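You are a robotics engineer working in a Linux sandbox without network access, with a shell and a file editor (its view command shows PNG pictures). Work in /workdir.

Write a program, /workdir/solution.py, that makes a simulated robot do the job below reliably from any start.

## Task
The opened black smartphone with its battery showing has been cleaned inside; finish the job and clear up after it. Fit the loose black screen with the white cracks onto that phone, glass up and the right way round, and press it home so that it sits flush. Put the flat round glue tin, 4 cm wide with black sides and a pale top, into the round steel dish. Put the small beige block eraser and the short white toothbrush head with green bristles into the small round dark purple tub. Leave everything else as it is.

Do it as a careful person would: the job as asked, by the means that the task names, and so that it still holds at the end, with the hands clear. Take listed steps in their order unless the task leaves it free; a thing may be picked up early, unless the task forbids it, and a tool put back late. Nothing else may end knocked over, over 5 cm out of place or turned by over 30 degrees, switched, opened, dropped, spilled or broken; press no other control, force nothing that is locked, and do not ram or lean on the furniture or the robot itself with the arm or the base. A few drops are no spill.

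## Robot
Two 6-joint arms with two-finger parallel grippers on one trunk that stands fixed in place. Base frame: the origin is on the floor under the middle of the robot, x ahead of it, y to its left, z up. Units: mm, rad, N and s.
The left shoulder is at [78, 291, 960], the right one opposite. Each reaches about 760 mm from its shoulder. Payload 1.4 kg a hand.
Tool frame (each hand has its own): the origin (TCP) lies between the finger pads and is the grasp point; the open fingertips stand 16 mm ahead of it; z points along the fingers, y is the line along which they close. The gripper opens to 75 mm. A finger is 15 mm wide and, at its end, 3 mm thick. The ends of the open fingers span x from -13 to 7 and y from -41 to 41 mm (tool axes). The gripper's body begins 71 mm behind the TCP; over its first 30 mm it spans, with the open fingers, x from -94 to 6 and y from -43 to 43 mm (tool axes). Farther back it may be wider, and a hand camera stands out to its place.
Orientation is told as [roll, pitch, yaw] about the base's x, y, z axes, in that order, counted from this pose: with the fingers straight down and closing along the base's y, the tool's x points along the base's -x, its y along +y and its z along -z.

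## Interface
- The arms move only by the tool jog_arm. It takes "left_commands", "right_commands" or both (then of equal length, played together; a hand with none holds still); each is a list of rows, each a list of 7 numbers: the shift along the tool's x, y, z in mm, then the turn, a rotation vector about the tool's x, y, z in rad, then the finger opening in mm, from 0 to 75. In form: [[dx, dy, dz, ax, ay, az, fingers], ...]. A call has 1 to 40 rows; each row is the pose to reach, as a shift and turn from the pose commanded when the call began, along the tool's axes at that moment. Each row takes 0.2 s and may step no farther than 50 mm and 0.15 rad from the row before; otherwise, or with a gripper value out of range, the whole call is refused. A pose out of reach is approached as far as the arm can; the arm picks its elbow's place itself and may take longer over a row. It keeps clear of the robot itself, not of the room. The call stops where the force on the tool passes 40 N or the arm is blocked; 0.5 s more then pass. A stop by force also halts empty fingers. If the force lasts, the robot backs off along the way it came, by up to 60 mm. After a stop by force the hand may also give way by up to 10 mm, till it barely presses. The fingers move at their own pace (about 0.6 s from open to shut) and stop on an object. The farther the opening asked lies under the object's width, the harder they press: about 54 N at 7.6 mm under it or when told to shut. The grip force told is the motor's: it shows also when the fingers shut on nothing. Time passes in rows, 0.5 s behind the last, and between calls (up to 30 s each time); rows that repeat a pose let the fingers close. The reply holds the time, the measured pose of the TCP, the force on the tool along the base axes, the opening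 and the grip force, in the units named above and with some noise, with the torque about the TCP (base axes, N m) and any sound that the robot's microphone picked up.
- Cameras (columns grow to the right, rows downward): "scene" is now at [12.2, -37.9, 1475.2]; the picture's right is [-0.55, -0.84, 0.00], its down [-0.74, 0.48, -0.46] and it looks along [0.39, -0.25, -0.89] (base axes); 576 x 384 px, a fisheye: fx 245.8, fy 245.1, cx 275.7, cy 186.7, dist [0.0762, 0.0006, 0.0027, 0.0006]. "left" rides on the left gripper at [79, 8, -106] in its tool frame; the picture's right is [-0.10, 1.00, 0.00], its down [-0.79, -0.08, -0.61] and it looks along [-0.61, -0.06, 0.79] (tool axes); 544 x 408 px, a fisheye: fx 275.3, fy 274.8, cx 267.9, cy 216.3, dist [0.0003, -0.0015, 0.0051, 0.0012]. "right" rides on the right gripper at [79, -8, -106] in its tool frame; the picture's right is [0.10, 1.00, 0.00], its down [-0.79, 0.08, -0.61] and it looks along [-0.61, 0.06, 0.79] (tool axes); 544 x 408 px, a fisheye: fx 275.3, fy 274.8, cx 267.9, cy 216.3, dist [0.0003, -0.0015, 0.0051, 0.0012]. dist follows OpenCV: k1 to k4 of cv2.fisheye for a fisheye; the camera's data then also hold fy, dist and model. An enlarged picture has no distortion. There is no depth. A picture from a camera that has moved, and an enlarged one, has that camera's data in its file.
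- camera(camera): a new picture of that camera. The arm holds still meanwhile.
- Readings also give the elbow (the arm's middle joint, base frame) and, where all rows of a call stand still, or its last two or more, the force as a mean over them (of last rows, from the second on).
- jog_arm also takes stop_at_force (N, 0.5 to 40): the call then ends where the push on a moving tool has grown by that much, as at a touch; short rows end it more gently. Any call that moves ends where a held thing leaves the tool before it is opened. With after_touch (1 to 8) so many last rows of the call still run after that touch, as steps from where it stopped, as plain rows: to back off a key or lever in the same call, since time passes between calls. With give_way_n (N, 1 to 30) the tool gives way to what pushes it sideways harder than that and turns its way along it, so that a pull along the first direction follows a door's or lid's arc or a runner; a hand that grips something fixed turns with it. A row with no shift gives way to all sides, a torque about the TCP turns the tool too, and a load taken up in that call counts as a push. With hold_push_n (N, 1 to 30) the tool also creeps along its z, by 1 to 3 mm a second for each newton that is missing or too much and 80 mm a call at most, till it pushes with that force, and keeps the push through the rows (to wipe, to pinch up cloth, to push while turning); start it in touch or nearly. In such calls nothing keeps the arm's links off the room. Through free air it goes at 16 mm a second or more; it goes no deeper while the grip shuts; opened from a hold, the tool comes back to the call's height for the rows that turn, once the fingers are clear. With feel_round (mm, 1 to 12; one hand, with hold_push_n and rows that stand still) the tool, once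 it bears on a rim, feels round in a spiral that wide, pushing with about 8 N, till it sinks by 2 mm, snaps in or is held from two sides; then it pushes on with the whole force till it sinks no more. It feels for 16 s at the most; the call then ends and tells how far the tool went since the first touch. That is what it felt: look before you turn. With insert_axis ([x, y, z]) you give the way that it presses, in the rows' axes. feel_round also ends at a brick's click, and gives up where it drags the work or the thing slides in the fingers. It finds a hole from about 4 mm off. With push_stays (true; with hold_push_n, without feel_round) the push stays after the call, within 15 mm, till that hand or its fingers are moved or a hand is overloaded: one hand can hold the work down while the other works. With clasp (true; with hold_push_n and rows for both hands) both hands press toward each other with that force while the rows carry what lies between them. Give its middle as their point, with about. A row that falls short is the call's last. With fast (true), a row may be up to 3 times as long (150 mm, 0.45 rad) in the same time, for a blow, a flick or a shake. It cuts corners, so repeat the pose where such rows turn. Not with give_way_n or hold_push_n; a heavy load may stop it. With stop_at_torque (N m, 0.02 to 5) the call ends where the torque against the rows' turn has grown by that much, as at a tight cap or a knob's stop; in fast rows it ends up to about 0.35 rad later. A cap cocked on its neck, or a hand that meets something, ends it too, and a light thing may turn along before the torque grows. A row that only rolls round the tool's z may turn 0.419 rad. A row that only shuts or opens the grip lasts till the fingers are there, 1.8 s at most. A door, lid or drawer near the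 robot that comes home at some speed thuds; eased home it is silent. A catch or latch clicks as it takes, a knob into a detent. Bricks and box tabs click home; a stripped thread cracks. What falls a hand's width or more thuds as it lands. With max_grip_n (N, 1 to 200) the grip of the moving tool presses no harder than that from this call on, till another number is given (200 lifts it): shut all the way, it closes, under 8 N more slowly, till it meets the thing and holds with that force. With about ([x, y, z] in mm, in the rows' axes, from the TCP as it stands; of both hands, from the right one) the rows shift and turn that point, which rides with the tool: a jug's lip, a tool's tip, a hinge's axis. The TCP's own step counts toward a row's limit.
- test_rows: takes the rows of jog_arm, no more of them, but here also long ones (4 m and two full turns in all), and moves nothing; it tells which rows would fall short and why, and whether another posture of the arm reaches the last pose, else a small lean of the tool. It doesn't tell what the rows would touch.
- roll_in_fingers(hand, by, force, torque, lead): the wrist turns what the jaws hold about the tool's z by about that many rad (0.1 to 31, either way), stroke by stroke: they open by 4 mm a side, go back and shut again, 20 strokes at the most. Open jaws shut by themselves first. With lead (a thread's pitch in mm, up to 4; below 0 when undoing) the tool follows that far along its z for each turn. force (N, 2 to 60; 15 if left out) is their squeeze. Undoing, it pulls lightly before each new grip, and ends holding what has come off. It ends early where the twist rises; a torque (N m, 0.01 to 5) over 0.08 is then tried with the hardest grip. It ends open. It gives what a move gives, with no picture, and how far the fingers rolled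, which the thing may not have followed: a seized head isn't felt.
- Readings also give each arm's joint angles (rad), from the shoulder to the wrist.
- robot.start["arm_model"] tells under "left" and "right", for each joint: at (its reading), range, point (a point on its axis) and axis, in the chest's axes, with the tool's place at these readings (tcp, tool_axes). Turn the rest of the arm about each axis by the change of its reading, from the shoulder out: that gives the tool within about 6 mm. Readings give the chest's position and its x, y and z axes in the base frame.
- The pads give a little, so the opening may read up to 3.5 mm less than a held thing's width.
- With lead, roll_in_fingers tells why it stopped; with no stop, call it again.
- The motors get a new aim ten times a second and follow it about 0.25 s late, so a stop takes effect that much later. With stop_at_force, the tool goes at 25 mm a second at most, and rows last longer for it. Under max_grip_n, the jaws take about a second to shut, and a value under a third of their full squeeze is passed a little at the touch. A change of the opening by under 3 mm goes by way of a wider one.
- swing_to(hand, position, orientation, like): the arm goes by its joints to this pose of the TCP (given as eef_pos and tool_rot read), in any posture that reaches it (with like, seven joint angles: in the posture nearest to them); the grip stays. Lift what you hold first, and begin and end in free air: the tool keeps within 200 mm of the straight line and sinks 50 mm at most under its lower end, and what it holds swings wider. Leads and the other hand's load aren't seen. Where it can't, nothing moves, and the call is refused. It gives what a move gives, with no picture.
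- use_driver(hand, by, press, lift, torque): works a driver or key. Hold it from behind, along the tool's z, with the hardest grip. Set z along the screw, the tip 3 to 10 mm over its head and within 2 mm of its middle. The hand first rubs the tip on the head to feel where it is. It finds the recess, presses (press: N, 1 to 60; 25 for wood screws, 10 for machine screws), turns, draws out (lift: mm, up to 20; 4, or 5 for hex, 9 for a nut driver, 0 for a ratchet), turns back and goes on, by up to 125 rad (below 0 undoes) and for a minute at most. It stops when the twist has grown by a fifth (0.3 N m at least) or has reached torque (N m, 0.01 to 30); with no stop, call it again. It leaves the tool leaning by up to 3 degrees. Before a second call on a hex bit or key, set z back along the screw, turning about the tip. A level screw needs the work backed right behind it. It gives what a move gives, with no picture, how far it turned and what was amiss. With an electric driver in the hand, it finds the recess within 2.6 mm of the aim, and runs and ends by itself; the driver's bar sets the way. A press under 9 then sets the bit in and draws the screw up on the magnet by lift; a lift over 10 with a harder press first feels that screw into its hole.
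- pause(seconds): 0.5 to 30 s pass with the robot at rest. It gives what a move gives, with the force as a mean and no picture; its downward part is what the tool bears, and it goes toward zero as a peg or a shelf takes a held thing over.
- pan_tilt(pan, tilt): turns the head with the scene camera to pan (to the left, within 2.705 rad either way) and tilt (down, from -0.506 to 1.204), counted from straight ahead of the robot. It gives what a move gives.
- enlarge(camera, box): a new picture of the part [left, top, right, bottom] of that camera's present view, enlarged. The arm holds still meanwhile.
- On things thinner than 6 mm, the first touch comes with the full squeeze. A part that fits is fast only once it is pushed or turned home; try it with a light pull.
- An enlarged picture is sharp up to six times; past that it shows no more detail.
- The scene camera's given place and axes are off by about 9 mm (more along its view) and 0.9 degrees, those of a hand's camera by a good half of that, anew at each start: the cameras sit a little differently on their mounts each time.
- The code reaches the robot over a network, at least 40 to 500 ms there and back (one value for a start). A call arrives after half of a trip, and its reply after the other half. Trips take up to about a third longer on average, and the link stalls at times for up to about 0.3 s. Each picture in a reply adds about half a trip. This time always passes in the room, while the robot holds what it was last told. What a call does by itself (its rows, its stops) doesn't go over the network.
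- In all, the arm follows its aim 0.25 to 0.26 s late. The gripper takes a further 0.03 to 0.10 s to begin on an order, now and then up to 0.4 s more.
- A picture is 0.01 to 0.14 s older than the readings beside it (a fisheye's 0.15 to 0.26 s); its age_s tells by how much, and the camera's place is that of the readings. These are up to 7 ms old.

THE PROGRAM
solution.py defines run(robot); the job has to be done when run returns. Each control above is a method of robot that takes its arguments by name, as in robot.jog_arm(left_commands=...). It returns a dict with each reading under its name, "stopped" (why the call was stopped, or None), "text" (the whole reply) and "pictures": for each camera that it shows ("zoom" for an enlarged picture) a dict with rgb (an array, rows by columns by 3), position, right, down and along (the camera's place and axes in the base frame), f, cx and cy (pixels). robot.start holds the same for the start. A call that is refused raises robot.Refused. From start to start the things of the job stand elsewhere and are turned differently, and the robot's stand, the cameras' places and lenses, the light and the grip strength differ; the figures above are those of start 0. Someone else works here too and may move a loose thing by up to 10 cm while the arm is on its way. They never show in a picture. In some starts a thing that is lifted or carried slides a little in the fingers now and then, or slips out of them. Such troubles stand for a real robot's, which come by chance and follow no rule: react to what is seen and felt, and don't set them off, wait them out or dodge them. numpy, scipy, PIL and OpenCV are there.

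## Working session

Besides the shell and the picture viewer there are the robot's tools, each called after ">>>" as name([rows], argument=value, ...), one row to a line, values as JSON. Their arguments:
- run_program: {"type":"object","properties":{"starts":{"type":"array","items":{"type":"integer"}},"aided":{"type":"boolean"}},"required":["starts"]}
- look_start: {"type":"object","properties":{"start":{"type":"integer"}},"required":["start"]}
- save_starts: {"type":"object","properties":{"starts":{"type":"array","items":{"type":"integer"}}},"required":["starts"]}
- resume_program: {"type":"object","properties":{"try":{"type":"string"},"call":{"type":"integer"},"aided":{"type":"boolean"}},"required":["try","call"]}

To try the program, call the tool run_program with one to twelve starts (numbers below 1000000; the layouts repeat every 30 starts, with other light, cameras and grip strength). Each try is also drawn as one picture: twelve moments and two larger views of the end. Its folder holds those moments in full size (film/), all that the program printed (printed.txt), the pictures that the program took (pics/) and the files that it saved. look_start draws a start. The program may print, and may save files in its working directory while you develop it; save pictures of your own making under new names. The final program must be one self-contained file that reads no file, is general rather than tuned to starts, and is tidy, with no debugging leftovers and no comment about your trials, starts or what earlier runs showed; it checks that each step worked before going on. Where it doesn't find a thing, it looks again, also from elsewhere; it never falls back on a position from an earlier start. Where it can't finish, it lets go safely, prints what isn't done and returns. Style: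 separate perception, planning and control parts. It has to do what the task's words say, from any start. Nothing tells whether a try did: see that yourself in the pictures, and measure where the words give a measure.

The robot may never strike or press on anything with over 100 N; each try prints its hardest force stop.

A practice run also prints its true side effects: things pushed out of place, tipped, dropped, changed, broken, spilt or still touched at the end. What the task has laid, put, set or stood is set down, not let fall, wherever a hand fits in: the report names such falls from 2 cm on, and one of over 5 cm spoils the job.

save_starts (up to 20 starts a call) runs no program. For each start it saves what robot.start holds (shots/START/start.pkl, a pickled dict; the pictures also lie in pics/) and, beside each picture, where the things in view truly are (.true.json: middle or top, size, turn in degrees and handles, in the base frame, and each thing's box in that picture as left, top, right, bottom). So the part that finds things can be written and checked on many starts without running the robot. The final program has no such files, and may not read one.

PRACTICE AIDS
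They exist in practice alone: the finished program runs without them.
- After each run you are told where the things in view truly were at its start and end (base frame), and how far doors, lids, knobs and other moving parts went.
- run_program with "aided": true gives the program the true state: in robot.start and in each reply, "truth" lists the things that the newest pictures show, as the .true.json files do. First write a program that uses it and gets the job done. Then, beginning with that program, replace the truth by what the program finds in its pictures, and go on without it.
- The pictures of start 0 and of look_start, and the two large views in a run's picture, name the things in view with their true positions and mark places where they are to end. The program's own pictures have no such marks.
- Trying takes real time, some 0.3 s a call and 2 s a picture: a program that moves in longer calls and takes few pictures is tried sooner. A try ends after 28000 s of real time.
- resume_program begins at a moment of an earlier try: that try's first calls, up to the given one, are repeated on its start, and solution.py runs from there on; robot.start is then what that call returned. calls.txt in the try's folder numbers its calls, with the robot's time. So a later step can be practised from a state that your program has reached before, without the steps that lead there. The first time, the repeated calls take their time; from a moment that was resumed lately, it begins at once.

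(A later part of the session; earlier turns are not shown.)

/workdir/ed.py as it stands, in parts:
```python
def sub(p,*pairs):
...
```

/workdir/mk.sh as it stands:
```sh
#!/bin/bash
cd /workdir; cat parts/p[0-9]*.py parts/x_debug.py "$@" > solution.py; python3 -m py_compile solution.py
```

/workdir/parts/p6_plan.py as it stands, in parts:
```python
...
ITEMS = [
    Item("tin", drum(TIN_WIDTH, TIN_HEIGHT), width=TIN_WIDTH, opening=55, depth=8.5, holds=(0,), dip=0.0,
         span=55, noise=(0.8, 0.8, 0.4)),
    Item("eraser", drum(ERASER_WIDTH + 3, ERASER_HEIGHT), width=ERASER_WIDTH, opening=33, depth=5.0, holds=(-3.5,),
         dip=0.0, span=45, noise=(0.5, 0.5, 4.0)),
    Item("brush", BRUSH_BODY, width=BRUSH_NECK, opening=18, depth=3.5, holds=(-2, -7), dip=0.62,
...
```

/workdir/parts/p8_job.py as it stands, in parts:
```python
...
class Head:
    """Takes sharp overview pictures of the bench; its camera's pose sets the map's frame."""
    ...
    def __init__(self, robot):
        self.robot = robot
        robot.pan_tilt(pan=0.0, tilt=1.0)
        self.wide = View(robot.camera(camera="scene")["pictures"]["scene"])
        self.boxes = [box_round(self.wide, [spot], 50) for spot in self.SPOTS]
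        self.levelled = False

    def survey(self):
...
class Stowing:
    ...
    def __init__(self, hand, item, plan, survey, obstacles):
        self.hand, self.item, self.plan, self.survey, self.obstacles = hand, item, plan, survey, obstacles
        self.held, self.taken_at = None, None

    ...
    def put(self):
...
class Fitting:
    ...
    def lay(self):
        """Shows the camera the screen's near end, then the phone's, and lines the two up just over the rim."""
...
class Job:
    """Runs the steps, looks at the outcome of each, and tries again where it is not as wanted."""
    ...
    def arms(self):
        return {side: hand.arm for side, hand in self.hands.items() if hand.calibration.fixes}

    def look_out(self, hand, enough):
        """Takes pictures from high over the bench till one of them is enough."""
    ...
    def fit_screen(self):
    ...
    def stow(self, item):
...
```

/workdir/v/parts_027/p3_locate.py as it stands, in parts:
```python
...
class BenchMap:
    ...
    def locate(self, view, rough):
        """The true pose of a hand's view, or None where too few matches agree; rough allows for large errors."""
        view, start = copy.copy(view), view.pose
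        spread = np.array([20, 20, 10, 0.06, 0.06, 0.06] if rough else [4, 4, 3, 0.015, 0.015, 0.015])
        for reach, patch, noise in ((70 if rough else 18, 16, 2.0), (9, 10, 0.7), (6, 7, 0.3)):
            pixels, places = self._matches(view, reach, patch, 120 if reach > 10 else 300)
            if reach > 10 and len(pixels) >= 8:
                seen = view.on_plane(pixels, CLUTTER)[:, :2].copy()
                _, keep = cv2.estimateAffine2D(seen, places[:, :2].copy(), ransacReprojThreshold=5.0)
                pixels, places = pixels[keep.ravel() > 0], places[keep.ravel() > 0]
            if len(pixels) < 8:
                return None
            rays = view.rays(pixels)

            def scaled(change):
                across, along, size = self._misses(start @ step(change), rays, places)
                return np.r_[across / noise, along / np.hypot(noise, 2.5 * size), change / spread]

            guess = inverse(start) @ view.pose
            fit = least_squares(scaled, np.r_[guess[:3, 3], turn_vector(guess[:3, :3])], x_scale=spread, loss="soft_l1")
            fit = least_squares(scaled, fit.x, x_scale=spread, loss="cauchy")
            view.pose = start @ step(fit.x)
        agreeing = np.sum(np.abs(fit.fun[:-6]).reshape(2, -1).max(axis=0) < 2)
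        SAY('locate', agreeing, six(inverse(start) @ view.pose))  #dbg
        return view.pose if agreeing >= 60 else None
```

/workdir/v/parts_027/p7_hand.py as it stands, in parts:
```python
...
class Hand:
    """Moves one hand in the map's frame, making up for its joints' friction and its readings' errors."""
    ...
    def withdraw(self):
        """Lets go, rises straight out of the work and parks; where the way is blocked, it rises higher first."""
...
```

```bash
cd /workdir && cat parts/p7_hand.py parts/x_debug.py brief.sh
```

```text
# ======================================================================
# Control: one hand
# ======================================================================

OPEN = 75.0


class Halted(Exception):
    """A move ended early, because something was in the way or a held thing was lost."""


class Hand:
    """Moves one hand in the map's frame, making up for its joints' friction and its readings' errors."""

    SLACK = np.array([3.0, 12.0, 2.0, 1.0, 3.0, 5.0]) / 1000
    PARKED = np.array([0.0, -0.35, 1.40, 1.35, np.pi / 2, 0.0])

    def __init__(self, robot, side):
        self.robot, self.side = robot, side
        self.nominal = Arm(robot.start, side)
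        self.calibration = Calibration(self.nominal)
        self.reply = robot.start
        self.opening = OPEN
        self.snaps = 0
        self.command, self.aim_known = self.joints(), True
        self.sag = np.zeros(6)
        self.shift, self.twist = np.zeros(3), np.eye(3)
        self.mount = inverse(self.reading()) @ View(robot.start["pictures"][side]).pose

    @property
    def arm(self):
        return self.calibration.arm

    def reading(self):
        rotation = Rotation.from_euler("xyz", self.reply[self.side + "_tool_rot"]).as_matrix() @ DOWN
        return pose(rotation, self.reply[self.side + "_eef_pos"])

    def joints(self):
        return self.nominal.solve(self.reading(), np.array(self.reply[self.side + "_joint angles"])[self.nominal.used])[0]

    def width(self):
        return self.reply[self.side + "_width"]

    def pose(self):
        """Where the tool is: the calibrated arm's pose, plus what the last sighting nearby added to that."""
        modelled = self.arm.forward(self.joints())
        return pose(self.twist @ modelled[:3, :3], modelled[:3, 3] + self.shift)

    def as_modelled(self, goal):
        return pose(self.twist.T @ goal[:3, :3], goal[:3, 3] - self.shift)

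    def is_at(self, tool):
        """Takes note of where the tool has been seen to be."""
        self.calibration.add(self.joints(), tool)
        modelled = self.arm.forward(self.joints())
        self.shift, self.twist = tool[:3, 3] - modelled[:3, 3], tool[:3, :3] @ modelled[:3, :3].T

    def leave_place(self):
        """Drops the part of the correction that holds only near the last sighting."""
        self.shift, self.twist = np.zeros(3), np.eye(3)

    def _call(self, control, **arguments):
        try:
            reply = control(**arguments)
        except self.robot.Refused as refusal:
            raise Halted(f"the robot refused: {refusal}") from refusal
        self.snaps += any("heard" in line and "snap" in line for line in reply["text"].splitlines())
        return reply

    def _play(self, commands, **options):
        """Sends joint commands as rows, one for each."""
        for first in range(0, len(commands), 40):
            part = commands[first:first + 40]
            origin = inverse(self.nominal.forward(self.command))
            frames = [origin @ self.nominal.forward(joints) for joints in part]
            rows = [[*map(float, f[:3, 3]), *map(float, turn_vector(f[:3, :3])), float(self.opening)] for f in frames]
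            self.reply = self._call(self.robot.jog_arm, **{self.side + "_commands": rows}, **options)
            self.command = part[-1]
            TRACE(self)  #dbg
            if self.reply["stopped"]:
                self.command, self.aim_known = self.joints() + self.sag, False
                raise Halted(str(self.reply["stopped"]))

    def _follow(self, path, learn=0.3, rest=3):
        """Runs along joint angles, leading each joint by its slack in the way that it turns, and lets them come to rest."""
        start = self.joints()
        way, commands = np.zeros(6), []
        for before, joints in zip([start] + path, path):
            way = np.clip(way + (joints - before) / 0.003, -1, 1)
            commands.append(np.clip(joints + self.sag + way * self.SLACK, *self.nominal.limits.T))
        self._play(self._in_rows(commands) + commands[-1:] * rest)
        self.sag += learn * np.clip(path[-1] - self.joints(), -0.01, 0.01)

    def _in_rows(self, commands):
        """Fills in commands so that no row steps too far."""
        rows = []
        for before, after in zip([self.command] + commands, commands):
            gap = inverse(self.nominal.forward(before)) @ self.nominal.forward(after)
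            count = 1 + int(max(np.linalg.norm(gap[:3, 3]) / 42, np.linalg.norm(turn_vector(gap[:3, :3])) / 0.125,
                                np.abs(after - before).max() / 0.1))
            rows += [before + (after - before) * (i + 1) / count for i in range(count)]
        return rows

    @staticmethod
    def _eased(count):
        return (1 - np.cos(np.pi * np.arange(1, count + 1) / count)) / 2

    def move(self, *goals, pace=25.0, learn=0.3, tolerance=15.0):
        """Goes straight from pose to pose, at about pace mm a row."""
        frames = [self.as_modelled(goal) for goal in (self.pose(), *goals)]
        marks = np.cumsum([0] + [distance(a, b) + 1e-6 for a, b in zip(frames, frames[1:])])
        path, joints = [], self.joints()
        for mark in marks[-1] * self._eased(int(marks[-1] / pace) + 2):
            leg = min(np.searchsorted(marks, mark), len(goals)) - 1
            part = (mark - marks[leg]) / (marks[leg + 1] - marks[leg])
            joints, short = self.arm.solve(between(frames[leg], frames[leg + 1], part), joints)
            if short > tolerance:
                raise Halted("out of reach")
            path.append(joints)
        self._follow(path, learn)

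    def rise(self, height, pace=8.0):
        self.move(raised(self.pose(), height), pace=pace, learn=0, tolerance=np.inf)

    def miss(self, goal):
        """How far the tool is from a pose, as a shift and turn in the goal's axes."""
        gap = inverse(goal) @ self.pose()
        return np.r_[gap[:3, 3], turn_vector(gap[:3, :3])]

    def nudge(self, goal, learn=0.2, rows=1):
        """One small step towards a pose; the shoulder, which moves in jerks, is left still where that will do."""
        joints, goal = self.joints(), self.as_modelled(goal)
        frame, jacobian = self.arm.jacobian(joints, 60)
        miss = np.r_[goal[:3, 3] - frame[:3, 3], 60 * turn_vector(goal[:3, :3] @ frame[:3, :3].T)]
        change = np.linalg.solve(jacobian.T @ jacobian + np.eye(6), jacobian.T @ miss)
        if abs(change[1]) < 0.008:
            jacobian[:, 1] = 0
            change = np.linalg.solve(jacobian.T @ jacobian + 100 * np.eye(6), jacobian.T @ miss)
        self._follow([joints + change * (i + 1) / rows for i in range(rows)], learn, rest=2)

    def settle(self, goal, within=1.0, pace=25.0, tries=8):
        """Goes to a pose and corrects till the readings agree with it, within so many mm along each axis."""
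        if np.linalg.norm(self.miss(goal) * [1, 1, 1, 150, 150, 150]) > 7:
            self.move(goal, pace=pace)
        for _ in range(tries):
            miss = np.abs(self.miss(goal))
            if np.all(miss[:3] < within) and np.all(miss[3:] < np.mean(within) / 60):
                return
            self.nudge(goal)

    def swing(self, *postures):
        """Goes by the joints through postures, in free air."""
        path, start = [], self.joints()
        for posture in postures:
            count = int(np.abs(posture - start).max() / 0.06) + 2
            path += [start + (posture - start) * part for part in self._eased(count)]
            start = posture
        self._follow(path)

    def fingers(self, opening, force=None, rows=3):
        self.opening = opening
        self._play([self.command] * rows, **({} if force is None else {"max_grip_n": force}))

    def holding(self):
        """Whether the fingers have stopped on something."""
        return self.width() > self.opening + 2.5

    def still_holding(self):
        """The same, once the fingers have had time to close on what may be left between them."""
        self.fingers(self.opening, rows=5)
        return self.holding()

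    def let_go(self):
        self.fingers(min(self.width() + SPARE_OPENING, OPEN), rows=4)

    def park(self):
        """Draws the hand up and back to its shoulder, then turns the arm straight ahead."""
        self.swing(np.r_[self.joints()[0], self.PARKED[1:]], self.PARKED)
        self.leave_place()
        if not self.aim_known:
            goal = self.nominal.forward(self.PARKED)
            self.reply = self._call(self.robot.swing_to, hand=self.side, position=goal[:3, 3].tolist(),
                                    orientation=Rotation.from_matrix(goal[:3, :3] @ DOWN).as_euler("xyz").tolist())
            self.command, self.aim_known, self.sag = self.PARKED, True, np.zeros(6)

    def withdraw(self):
        """Lets go, rises straight out of the work and parks; where the way is blocked, it rises higher first."""
        for clear in (85, 130, 180):
            try:
                if self.holding():
                    self.let_go()
                height = MAT + clear - self.pose()[2, 3]
                if height > 0:
                    self.rise(height, pace=12)
                return self.park()
            except Halted as reason:
                print("The way back is blocked:", reason)

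    def reach_out(self, goal):
        """Leaves the parked posture for a pose above the bench."""
        joints = self.arm.solve(goal)[0]
        self.swing(np.r_[joints[0], self.PARKED[1:]], joints)

    def picture(self, held=()):
        """A picture without the gripper and the thing whose points, in the tool's axes, are given."""
        return self._placed(self._call(self.robot.camera, camera=self.side)["pictures"][self.side], held)

    def located_picture(self, bench_map):
        """A picture from which the hand also learns where it truly is."""
        view = self.picture()
        camera = bench_map.locate(view, rough=not self.calibration.fixes)
        if camera is not None:
            self.is_at(camera @ inverse(self.mount))
            view.pose = camera
            SAY('  cal', self.side, np.degrees(self.calibration.errors[:6]), self.calibration.errors[6:9], 'left', self.shift)  #dbg
        return view

    def enlarged(self, wide, points):
        """An enlarged picture of the part of a wide view that shows some points."""
        reply = self._call(self.robot.enlarge, camera=self.side, box=box_round(wide, points, 12))
        view = self._placed(reply["pictures"]["zoom"], ())
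        view.pose = wide.pose
        return view

    def _placed(self, picture, held):
        view = View(picture)
        view.pose = self.pose() @ self.mount
        blank_gripper(view, self.mount, self.width())
        if len(held):
            blank(view, apply(inverse(self.mount), held), 1)
        return view

    def get_ready(self):
        """Draws back from wherever it starts, parks, and finds its camera's place."""
        drawn_back = self.pose()
        drawn_back[0, 3] = min(drawn_back[0, 3], 200)
        try:
            self.move(drawn_back)
        except Halted as reason:
            print("Could not draw back:", reason)
        self.withdraw()
        self.find_mount()

    def find_mount(self):
        """Finds where the camera sits on the hand from the outline of its fingers."""
        sightings = []
        for opening in (36.0, OPEN):
            self.fingers(opening, rows=4)
            view = View(self._call(self.robot.enlarge, camera=self.side, box=[150, 130, 390, 370])["pictures"]["zoom"])
            view.pose = self.mount
            sightings.append((view, finger_outline(opening)))
        tool, share = fit_outline(sightings, np.eye(4), [5, 5, 5, 0.007, 0.007, 0.007], (14, 8, 4, 2, 1), brightness)
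        self.mount = inverse(tool) @ self.mount
        KEEP('fing', self.side, sightings, share)  #dbg
        SAY('calib', round(share, 2), self.mount[:3, 3])  #dbg


def box_round(wide, points, margin):
    """The square part of a view that shows some points."""
    pixels = wide.project(points)
    height, width = wide.usable.shape
    half = min(np.ptp(pixels, axis=0).max() / 2 + margin, height / 2)
    u, v = np.clip((pixels.min(axis=0) + pixels.max(axis=0)) / 2, half, [width - half, height - half])
    return [int(u - half), int(v - half), int(u + half), int(v + half)]


import pickle
np.set_printoptions(precision=2,suppress=True,linewidth=200)
LOG=[];JOINTS=[]
def _plain(a):
    if isinstance(a,View): return {'_view':{k:(v.copy() if hasattr(v,'copy') else v) for k,v in a.__dict__.items()}}
    if isinstance(a,(list,tuple)): return [_plain(x) for x in a]
    if isinstance(a,dict): return {k:_plain(x) for k,x in a.items()}
    if isinstance(a,np.ndarray): return a.copy()
    if isinstance(a,(str,int,float,bool,type(None),np.generic)): return a
    return None
def KEEP(*a):
    LOG.append(_plain(a))
def TRACE(h):
    r=h.reply
    JOINTS.append((h.side,h.command.copy(),h.joints(),h.sag.copy(),r[h.side+'_ft_force'],np.array(r[h.side+'_joint angles'])[h.nominal.used],h.reading(),h.nominal.forward(h.command),r[h.side+'_wrist_torque']))
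    extra=[l for l in r['text'].split('\n') if not l.startswith(('clock','left_','right_','chest','head pan')) and 'joints allow' not in l]
    if extra or r['stopped']: SAY('!!',r['clock'],r['stopped'],extra)
def DUMP():
    pickle.dump((LOG,JOINTS),open('log.pkl','wb'))
def six(T): return np.r_[T[:3,3],np.degrees(turn_vector(T[:3,:3]))]
def truth(r,*names):
    return [(t['name'][-6:],t.get('centre'),t.get('yaw'),t.get('tilt'),t.get('foot_top_z')) for t in r.get('truth',[]) if t['name'] in names]

NAMES={'phone':'cracked phone','screen':'cracked screen','tin':'UV glue tin','eraser':'rubber eraser','brush':'toothbrush head','tub':'screw tub','dish':'steel parts dish'}
LINES=[];MARK=[0]
def SAY(*a):
    LINES.append(' '.join(str(np.round(x,1)) if isinstance(x,np.ndarray) else str(x) for x in a))
def TR(h,*names):
    r=h.reply
    if 'truth' not in r: return ''
    t1=[]
    if not all(any(x['name']==NAMES[n] for x in r['truth']) for n in names): t1=h.robot.camera(camera='scene').get('truth',[])
    t={x['name']:x for x in list(h.reply.get('truth',[]))+list(t1)}
    return ' '.join('%s=%s'%(n,(t[NAMES[n]].get('centre'),t[NAMES[n]].get('yaw'),t[NAMES[n]].get('tilt'),t[NAMES[n]].get('foot_top_z')) if NAMES[n] in t else None) for n in names).replace('.0','')
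def SURVEY(s):
    SAY('SURVEY',*['%s %s'%(n,np.round(np.r_[F[:3,3],np.degrees(yaw_of(F))]).astype(int)) for n,F in s.things.items()])
    SAY('  scores',*[('%s %.2f'%(k[1],k[3]) if k[0]=='find' else 'slab %s %.2f/%.2f'%tuple(k[1:])) for k in LOG[MARK[0]:] if k[0] in('find','slab')]);MARK[0]=len(LOG)
_run=run
def run(robot):
    try: _run(robot)
    finally:
        DUMP();open('say.txt','w').write('\n'.join(LINES)+'\n')
#!/bin/bash
# brief.sh run-number: condensed trace
for r in /workdir/runs/$1_start*; do echo "== ${r##*/}"; grep -E '^(calib|HALTED|!!|closing|width|pressed|lowered|close: )' $r/say.txt | grep -v 'held thing left.*\[' | sed -E 's/ (phone|tin|eraser|brush|tub|dish|screen)=.*//; s/\[ +/[/g; s/ +/ /g; s/(calib [0-9.]+).*/\1/; s/(lowered \[[^]]*\]).*/\1/; s/(pressed [0-9]).*/\1/; s/!! [0-9.]+ None//' | cut -c1-70 | tr '\n' '|'; echo; done
```

```bash
cd /workdir && cat parts/p8_job.py
```

```text
# ======================================================================
# Control: the job
# ======================================================================

class Head:
    """Takes sharp overview pictures of the bench; its camera's pose sets the map's frame."""

    SPOTS = [(x, y, MAT) for x in (400, 620) for y in (-200, 0, 200)]

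    def __init__(self, robot):
        self.robot = robot
        robot.pan_tilt(pan=0.0, tilt=1.0)
        self.wide = View(robot.camera(camera="scene")["pictures"]["scene"])
        self.boxes = [box_round(self.wide, [spot], 50) for spot in self.SPOTS]
        self.levelled = False

    def survey(self):
        views = [View(self.robot.enlarge(camera="scene", box=box)["pictures"]["zoom"]) for box in self.boxes]
        for view in views:
            view.pose = self.wide.pose
        if not self.levelled:
            self.level(views)
        KEEP('tiles', views)  #dbg
        survey = Survey(views)
        SURVEY(survey)  #dbg
        return survey

    def level(self, views):
        """Sets the camera's height and lean right by the phone, whose size is known and which lies flat."""
        phone = find_slabs(views, Survey.CENTRE, Survey.HALF, 12).get("phone")
        if phone is not None:
            self.wide.pose = laid_flat(phone, PHONE_TOP) @ inverse(phone) @ self.wide.pose
        for view in views:
            view.pose = self.wide.pose
        self.levelled = True


class Stowing:
    """One try at putting a small thing into its holder."""

    def __init__(self, hand, item, plan, survey, obstacles):
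        self.hand, self.item, self.plan, self.survey, self.obstacles = hand, item, plan, survey, obstacles
        self.held, self.taken_at = None, None

    def run(self):
        self.take()
        try:
            self.put()
        except Halted:
            if self.hand.still_holding():
                self.put_back()
            raise

    def grip(self, frame, height=0.0):
        return raised(grip_pose(self.item, frame, self.plan.hold, self.plan.grip_yaw, self.plan.grip_tilt), height)

    def see_from_above(self):
        """The thing's pose, from a hand's picture and the survey's together."""
        item, mapped = self.item, self.survey.things[self.item.name]
        view = self.hand.located_picture(self.survey.map)
        seen = find(item.name, [view], mapped[:3, 3], item.span)
        KEEP('sight', item.name, view, self.hand.pose(), mapped, seen, (), self.hand.mount)  #dbg
        if seen is None:
            raise Halted(f"the {item.name} is not where it was")
        frame, mismatch = triangulate(seen, view.pose[:3, 3], mapped, self.survey.eyes[item.name], item.noise)
        SAY('sight', item.name, 'd', frame[:3, 3] - mapped[:3, 3], 'mis', round(mismatch, 1))  #dbg
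        if mismatch > 8:
            raise Halted(f"the {item.name} has moved")
        return frame

    def see_closely(self, frame):
        """The thing's pose once more, from just over it."""
        item, view = self.item, self.hand.picture()
        seen = find(item.name, [view], frame[:3, 3], item.span, frame[2, 3])
        KEEP('close', item.name, view, self.hand.pose(), frame, seen)  #dbg
        SAY('close: not seen' if seen is None else 'close %s' % (seen[:3, 3] - frame[:3, 3]).round(1))  #dbg
        seen = frame if seen is None else slid(seen, view.pose[:3, 3], frame[2, 3])
        if apart(seen, frame) > 10 or bare(view, seen, 4) > 0.7:
            raise Halted(f"the {item.name} has moved")
        return seen

    def see_holder(self):
        name = self.item.holder
        mapped, view = self.survey.things[name], self.hand.picture(self.held)
        seen = find(name, [view], mapped[:3, 3], 65) if name == "tub" else None
        KEEP('holder', name, view, self.hand.pose(), mapped, seen)  #dbg
        SAY('holder', name, None if seen is None else seen[:3, 3] - mapped[:3, 3])  #dbg
        if seen is not None and apart(seen, mapped) < 10:
            return between(mapped, seen, 0.5)
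        if bare(view, mapped, RADII[name] - 6) > 0.25:
            raise Halted(f"the {name} has moved")
        return mapped

    def take(self):
        hand, item = self.hand, self.item
        hand.opening = item.opening
        hover = look_height(self.plan.grip_tilt)
        hand.reach_out(self.grip(self.survey.things[item.name], hover + 44))
        frame = self.see_from_above()
        hand.move(self.grip(frame, hover), pace=12)
        frame = self.see_closely(frame)
        hand.settle(self.grip(frame, item.depth + 5), 1.5, pace=8)
        hand.move(self.grip(frame, -self.plan.deeper), pace=5, learn=0)
        hand.settle(self.grip(frame, -self.plan.deeper), 1.2, tries=4)
        KEEP('grasp', item.name, hand.picture(), hand.pose(), frame)  #dbg
        SAY('at grip', hand.miss(self.grip(frame))[:3], 'toe', apply(hand.pose(), TOE), TR(hand, item.name))  #dbg
        hand.fingers(0, force=20, rows=6)
        SAY('width', hand.width(), TR(hand, item.name))  #dbg
        if not -4.5 < hand.width() - item.width < 8:
            hand.fingers(item.opening)
            raise Halted(f"the fingers missed the {item.name}")
        self.taken_at = hand.pose()
        self.held = apply(inverse(hand.pose()) @ frame, item.body)
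        self.held[:, 1] -= self.held[:, 1].mean()
        hand.leave_place()

    def carry(self, goal):
        """Carries the thing low over the bench to a pose, or to just above it."""
        points = np.vstack([gripper_points(self.item.width), self.held])
        self.hand.move(*self.obstacles.way(self.hand.pose(), goal, points), pace=18)
        self.check_hold()

    def check_hold(self):
        if not self.hand.holding():
            raise Halted(f"the {self.item.name} has slipped out")

    def put(self):
        hand, item = self.hand, self.item
        holder = self.survey.things[item.holder]
        height = holder[2, 3] + 8 - apply(holder @ self.plan.release, self.held)[:, 2].min()
        self.carry(raised(holder @ self.plan.release, height))
        SAY('carried', apply(hand.pose(), self.held).mean(0), TR(hand, item.name))  #dbg
        release = self.see_holder() @ self.plan.release
        hand.settle(raised(release, height - 3), 1.5, pace=8, tries=3)
        self.check_hold()
        hand.move(release, pace=6, learn=0)
        hand.settle(release, 2.5, tries=2)
        KEEP('release', item.name, hand.picture(), hand.pose(), self.held)  #dbg
        SAY('lowered', hand.miss(release)[:3], apply(hand.pose(), self.held).mean(0), 'low', apply(hand.pose(), self.held)[:, 2].min(), TR(hand, item.name, item.holder))  #dbg
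        hand.let_go()
        SAY('let go', TR(hand, item.name, item.holder))  #dbg

    def put_back(self):
        self.carry(self.taken_at)
        self.hand.move(raised(self.taken_at, 2), pace=5, learn=0)


class Fitting:
    """One try at laying the screen on the phone and pressing it home."""

    # How far the screen's and the phone's poses may be off at a look.
    LOOSE = [5, 5, 4, 0.03, 0.012, 0.05], [4, 4, 3, 0.008, 0.008, 0.03]
    LIFTED = [4, 1.5, 2, 0.03, 0.06, 0.02], [3, 3, 2, 0.005, 0.005, 0.02]
    CARRIED = [0.4, 0.4, 1.5, 0.01, 0.02, 0.005], [4, 4, 2, 0.005, 0.005, 0.02]
    HOVERING = [0.3, 0.3, 0.7, 0.005, 0.01, 0.004], [1.5, 1.2, 0.7, 0.002, 0.002, 0.006]

    NARROW = 64.0

    def __init__(self, hand, end, tilt, bench_map, screen, phone):
        self.hand, self.tilt, self.map = hand, tilt, bench_map
        self.screen, self.phone = screen @ end, phone @ end
        self.held, self.taken_at = None, None
        self.snaps_before = hand.snaps

    def run(self):
        self.approach()
        if apart(self.screen, self.phone) < 2.5:
            self.press()
        if not self.home():
            self.take()
            try:
                self.lay()
            except Halted:
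                if self.hand.still_holding():
                    self.put_back()
                raise
            self.press()

    def home(self):
        return self.hand.snaps > self.snaps_before

    def over(self, frame, height, along=0.0):
        return over(frame, height, along, self.tilt)

    def offset(self):
        """The screen's place and yaw as counted from the phone."""
        gap = inverse(self.phone) @ self.screen
        return np.r_[gap[:3, 3], yaw_of(gap)]

    def see(self, spreads, reaches, wide=None):
        """Looks at the screen and the phone; tells for each what share of its edge was found."""
        hand = self.hand
        if self.held is not None:
            if not hand.holding():
                raise Halted("the screen has slipped out")
            self.screen = hand.pose() @ self.held
        wide = wide or hand.picture()
        views = [wide, hand.enlarged(wide, corners(self.screen, (185, 75)))]
        frames, shares = fit_pair(views, [self.screen, self.phone], spreads, reaches)
        KEEP('see', views, hand.pose(), [self.screen, self.phone], frames, shares, self.held, spreads, reaches)  #dbg
        SAY('see', np.round(100 * np.array(shares)).astype(int), 'ds', six(inverse(self.screen) @ frames[0]), 'dp', six(inverse(self.phone) @ frames[1])[[0, 1, 2, 5]], 'rel', six(inverse(frames[1]) @ frames[0]))  #dbg
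        self.screen, self.phone = (new if share > 0.4 else old for old, new, share in zip((self.screen, self.phone), frames, shares))
        if self.held is not None:
            self.held = inverse(hand.pose()) @ self.screen
        return shares

    def approach(self):
        hand = self.hand
        hand.opening = self.NARROW
        hand.reach_out(self.over(self.screen, 60, 20))
        wide = hand.located_picture(self.map)
        screen_share, phone_share = self.see(self.LOOSE, (6, 3, 1.5, 1), wide)
        if max(screen_share, phone_share * (apart(self.screen, self.phone) < 5)) < 0.4:
            raise Halted("the screen is not where it was")

    def line_up(self):
        hand = self.hand
        hand.opening = self.NARROW
        for _ in range(3):
            hand.settle(self.over(self.screen, 6.5), 1.0, pace=10)
            if max(self.see(self.LOOSE, (5, 3, 1.5, 1))) < 0.4:
                raise Halted("the screen is not where it was")
            miss = np.abs(hand.miss(self.over(self.screen, 6.5)))
            if miss[1] < 1.2 and miss[3:].max() < 0.015:
                break

    def take(self):
        """Spreads the fingertips just over the glass, so that they find even a narrow gap at its edge, and grips it."""
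        hand = self.hand
        self.line_up()
        hand.nudge(self.over(self.screen, 3.2), 0, 2)
        hand.settle(self.over(self.screen, 0.8), (2.0, 1.2, 0.8), tries=3)
        SAY('on glass', hand.miss(self.over(self.screen, 0))[:3])  #dbg
        hand.fingers(OPEN)
        self.see(self.LIFTED, (4, 2, 1))
        for height in (-2.3, -4.5, -5.8):
            hand.nudge(self.over(self.screen, height), 0, 2)
        self.close_on_edges()
        self.taken_at = hand.pose()
        self.held = inverse(hand.pose()) @ self.screen
        self.held[1:3, 3] = 0, np.clip(self.held[2, 3], 12, 15)
        hand.rise(max(PHONE_TOP + 15 - self.screen[2, 3], 12), pace=4)

    def close_on_edges(self):
        """Shuts the fingers; where they catch the phone under the screen as well, they try again a little higher."""
        hand = self.hand
        for _ in range(5):
            SAY('closing at', hand.miss(self.over(self.screen, 0))[:3], TR(hand, 'phone', 'screen'))  #dbg
            hand.fingers(55, force=20, rows=6)
            SAY('width', hand.width())  #dbg
            if hand.width() < 66:
                break
            if hand.width() < 70.4:
                return
            depth = hand.miss(self.over(self.screen, 0))[2]
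            hand.fingers(OPEN)
            hand.settle(self.over(self.screen, max(0.8 - depth, -2.0)), (1.5, 1.0, 0.4), tries=4)
        raise Halted("the fingers missed the screen")

    def above(self, height, along=0.0):
        """The tool's pose that holds the screen's top face at a height over the phone."""
        return self.phone @ pose(None, (along, 0, height)) @ inverse(self.held)

    def lay(self):
        """Shows the camera the screen's near end, then the phone's, and lines the two up just over the rim."""
        hand = self.hand
        self.see(self.LIFTED, (5, 3, 2, 1))
        hand.move(self.above(16, -8), pace=10)
        self.see((self.LIFTED[0], self.HOVERING[1]), (5, 3, 2, 1))
        SAY('held', six(pose(DOWN) @ self.held), TR(hand, 'phone', 'screen'))  #dbg
        hand.move(self.above(12, 12), pace=6)
        if self.see(self.CARRIED, (9, 5, 2, 1))[1] < 0.5:
            raise Halted("the phone is not where it was")
        for _ in range(6):
            hand.settle(self.above(5.8, 0.4), (0.6, 0.6, 1.2), pace=4, tries=5)
            self.see(self.HOVERING, (3, 1.5, 1))
            along, across, height, yaw = self.offset()
            if abs(along - 0.3) < 0.9 and abs(across) < 0.9 and height < 7.5 and abs(yaw) < 0.012:
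                break
        SAY('down', TR(hand, 'phone', 'screen'))  #dbg
        hand.let_go()
        self.held = None
        hand.rise(10, pace=4)
        SAY('laid', TR(hand, 'phone', 'screen'))  #dbg

    def put_back(self):
        self.hand.move(raised(self.taken_at, 19), pace=10)
        self.hand.move(raised(self.taken_at, 3), pace=4, learn=0)

    def press(self):
        """Presses the glass till it snaps in; the soft arm turns each mm of aim beyond it into about a newton."""
        hand = self.hand
        hand.fingers(30.0)
        hand.move(self.over(self.phone, 10), pace=8)
        for depth in (7, 14):
            hand.move(self.over(self.phone, -depth), pace=3, learn=0)
            SAY('pressed', hand.snaps, hand.miss(self.over(self.phone, 2))[:3], hand.reply[hand.side + '_ft_force'], TR(hand, 'phone', 'screen'))  #dbg
            if self.home():
                break
        hand.rise(12, pace=6)


class Job:
    """Runs the steps, looks at the outcome of each, and tries again where it is not as wanted."""

    TRIES = 6

    def __init__(self, robot):
        self.hands = {side: Hand(robot, side) for side in ("left", "right")}
        for hand in self.hands.values():
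            hand.get_ready()
        self.head = Head(robot)
        self.survey = self.head.survey()
        for hand in self.hands.values():
            self.look_out(hand, lambda view: bool(hand.calibration.fixes))

    def arms(self):
        return {side: hand.arm for side, hand in self.hands.items() if hand.calibration.fixes}

    def look_out(self, hand, enough):
        """Takes pictures from high over the bench till one of them is enough."""
        try:
            for number, place in enumerate(lookouts(hand.arm)):
                (hand.move if number else hand.reach_out)(place)
                if enough(hand.located_picture(self.survey.map)):
                    break
        except Halted as reason:
            print("Could not look from there:", reason)
        hand.withdraw()

    def seek(self, settled):
        """Looks again with the head, then with each hand, till settled() holds; tells whether it does."""
        def enough(view):
            self.survey.add([view])
            SURVEY(self.survey)  #dbg
            return settled()

        if not settled():
            self.survey = self.head.survey()
        for side in self.arms():
            if not settled():
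                self.look_out(self.hands[side], enough)
        return settled()

    def attempt(self, action):
        """Runs one try of a step, clears the view of the bench and surveys the outcome."""
        try:
            action.run()
        except Halted as reason:
            print("Starting over:", reason)
            SAY('HALTED', reason)  #dbg
        action.hand.withdraw()
        self.survey = self.head.survey()

    def screen_and_phone(self, last_phone):
        """Their poses, or None; a phone that the screen has come to cover is where it was last seen."""
        screen, phone = (self.survey.things.get(name) for name in ("screen", "phone"))
        if (screen is None or phone is None) and last_phone is not None:
            phone = last_phone if phone is None else phone
            screen = find_screen_on(self.survey.newest, phone)
        return None if screen is None or phone is None else (resting(screen, phone), phone)

    def fit_screen(self):
        phone = None
        for _ in range(self.TRIES):
            if not self.seek(lambda: self.screen_and_phone(phone) is not None):
                return False
            screen, phone = self.screen_and_phone(phone)
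            plan = plan_fitting(self.arms(), screen, phone)
            SAY('PLAN screen', plan and (plan[0], plan[2]), six(screen), six(phone))  #dbg
            if plan is None:
                return False
            side, end, tilt = plan
            fitting = Fitting(self.hands[side], end, tilt, self.survey.map, screen, phone)
            self.attempt(fitting)
            if fitting.home():
                return True
            phone = laid_flat(fitting.phone @ end, PHONE_TOP)
        return False

    def stow(self, item):
        failed = []
        for tries_left in range(self.TRIES, -1, -1):
            if not self.seek(lambda: item.name in self.survey.stowed or self.survey.lies_outside(item.name)):
                return False
            if item.name in self.survey.stowed:
                return True
            obstacles = Obstacles(self.survey, item.name)
            plan = plan_transfer(self.arms(), item, self.survey, obstacles, failed) if tries_left else None
            SAY('PLAN', item.name, plan and (plan.side, round(plan.grip_yaw, 2), plan.grip_tilt, plan.deeper))  #dbg
            if plan is None:
                return False
            self.attempt(Stowing(self.hands[plan.side], item, plan, self.survey, obstacles))
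            failed.append(plan)


def run(robot):
    job = Job(robot)
    undone = [] if job.fit_screen() else ["the screen is not pressed home on the phone"]
    left = [item for item in ITEMS if not job.stow(item)]
    undone += [f"the {item.name} is not in the {item.holder}" for item in left if not job.stow(item)]
    print("Not done: " + "; ".join(undone) if undone else "The job is done.")
```

```bash
cd /workdir && cp -r parts v/parts_ctx6 && cat > /tmp/e1.py <<'EOF'
from ed import sub
sub('parts/p7_hand.py',
('''    """A move ended early, because something was in the way or a held thing was lost."""
''','''    """A step ended early, because something was in the way, had moved or was lost."""


# Pictures that make no sense can also end a step, by way of the fits.
TROUBLE = (Halted, ValueError, cv2.error)
'''))
sub('parts/p3_locate.py',
('''                _, keep = cv2.estimateAffine2D(seen, places[:, :2].copy(), ransacReprojThreshold=5.0)
                pixels, places = pixels[keep.ravel() > 0], places[keep.ravel() > 0]
''','''                keep = cv2.estimateAffine2D(seen, places[:, :2].copy(), ransacReprojThreshold=5.0)[1].ravel() > 0
                pixels, places = pixels[keep], places[keep]
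'''))
sub('parts/p8_job.py',
('''            self.put()
        except Halted:''','''            self.put()
        except TROUBLE:'''),
('''                self.lay()
            except Halted:''','''                self.lay()
            except TROUBLE:'''),
(('''    def __init__(self, robot):
        self.hands = {side''','''    def arms(self):'''),'''    def __init__(self, robot):
        self.robot, self.head, self.survey = robot, None, None
        self.hands = {side: Hand(robot, side) for side in ("left", "right")}
        self.undone = {"screen": "the screen is not pressed home on the phone"}
        self.undone.update({item.name: f"the {item.name} is not in the {item.holder}" for item in ITEMS})

    def run(self):
        self.get_ready()
        if self.fit_screen():
            del self.undone["screen"]
        for item in ITEMS * 2:
            if item.name in self.undone and self.stow(item):
                del self.undone[item.name]

    def get_ready(self):
        """Clears the view, maps the bench, and lets each hand find its place on that map."""
        for hand in self.hands.values():
            hand.get_ready()
        self.head = Head(self.robot)
        self.survey = self.head.survey()
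        for hand in self.hands.values():
            self.look_out(hand, lambda view: bool(hand.calibration.fixes))

'''),
('''        except Halted as reason:
            print("Could not look from there:", reason)''','''        except TROUBLE as reason:
            print("Could not look from there:", reason)'''),
('''        except Halted as reason:
            print("Starting over:", reason)''','''        except TROUBLE as reason:
            print("Starting over:", reason)'''),
(('''def run(robot):''',None),'''def run(robot):
    job = Job(robot)
    try:
        job.run()
    except TROUBLE as reason:
        print("Giving up:", reason)
        for hand in job.hands.values():
            hand.withdraw()
    print("Not done: " + "; ".join(job.undone.values()) if job.undone else "The job is done.")
'''))
EOF
cat ed.py; python3 /tmp/e1.py 2>&1 | tail -3 || true
```

```text
def sub(p,*pairs):
    s=open(p).read()
    for a,b in pairs:
        if isinstance(a,tuple):
            i=s.index(a[0]);j=s.index(a[1],i) if a[1] else len(s);s=s[:i]+b+s[j:]
        else:
            assert s.count(a)==1,(p,a,s.count(a));s=s.replace(a,b)
    open(p,'w').write(s)
```

```bash
cd /workdir && cp /tmp/e1.py e_tmp.py && git diff --stat 2>/dev/null; grep -c TROUBLE parts/p8_job.py parts/p7_hand.py
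```

```text
parts/p8_job.py:5
parts/p7_hand.py:1
```

```bash
cd /workdir && rm e_tmp.py && python3 - <<'EOF'
s=open('parts/p0_geom.py').read()
doc='''"""Fits a cracked screen onto an opened phone, then puts a glue tin, an eraser and a brush head away.

Perception maps the bench with the head's camera, and places the hands' cameras on that map.
Planning chooses an arm, a grip and a clear way for each thing.
Control moves the soft arms by sight, checks every step, and starts a step over where it went wrong.
Lengths are in mm, angles in rad, and poses are 4 x 4 matrices.
"""

'''
if not s.startswith('"""'): open('parts/p0_geom.py','w').write(doc+s)
EOF
cat > mkfinal.sh <<'EOF'
#!/bin/bash
cd /workdir; cat parts/p[0-9]*.py | grep -v '#dbg *$' > solution.py; python3 -m py_compile solution.py && cp solution.py v/final_latest.py; wc -l solution.py
EOF
chmod +x mkfinal.sh; ./mkfinal.sh; python3 -m pyflakes solution.py 2>&1 | head; python3 - <<'EOF'
import re,ast,collections
s=open('/workdir/solution.py').read()
t=ast.parse(s)
names=[]
for n in ast.walk(t):
    if isinstance(n,(ast.FunctionDef,ast.ClassDef)): names.append(n.name)
    if isinstance(n,ast.Name) and isinstance(n.ctx,ast.Store): names.append(n.id)
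    if isinstance(n,ast.Attribute) and isinstance(n.ctx,ast.Store): names.append(n.attr)
    if isinstance(n,ast.alias): names.append(n.asname or n.name)
for n in sorted(set(names)):
    if len(re.findall(r'\b'+n+r'\b',s))<2: print('unused',n)
print(max(len(l) for l in s.split('\n')), sum(len(l)>120 for l in s.split('\n')))
EOF
./mk.sh
```

```text
1820 solution.py
python3.13: No module named pyflakes
137 22
```

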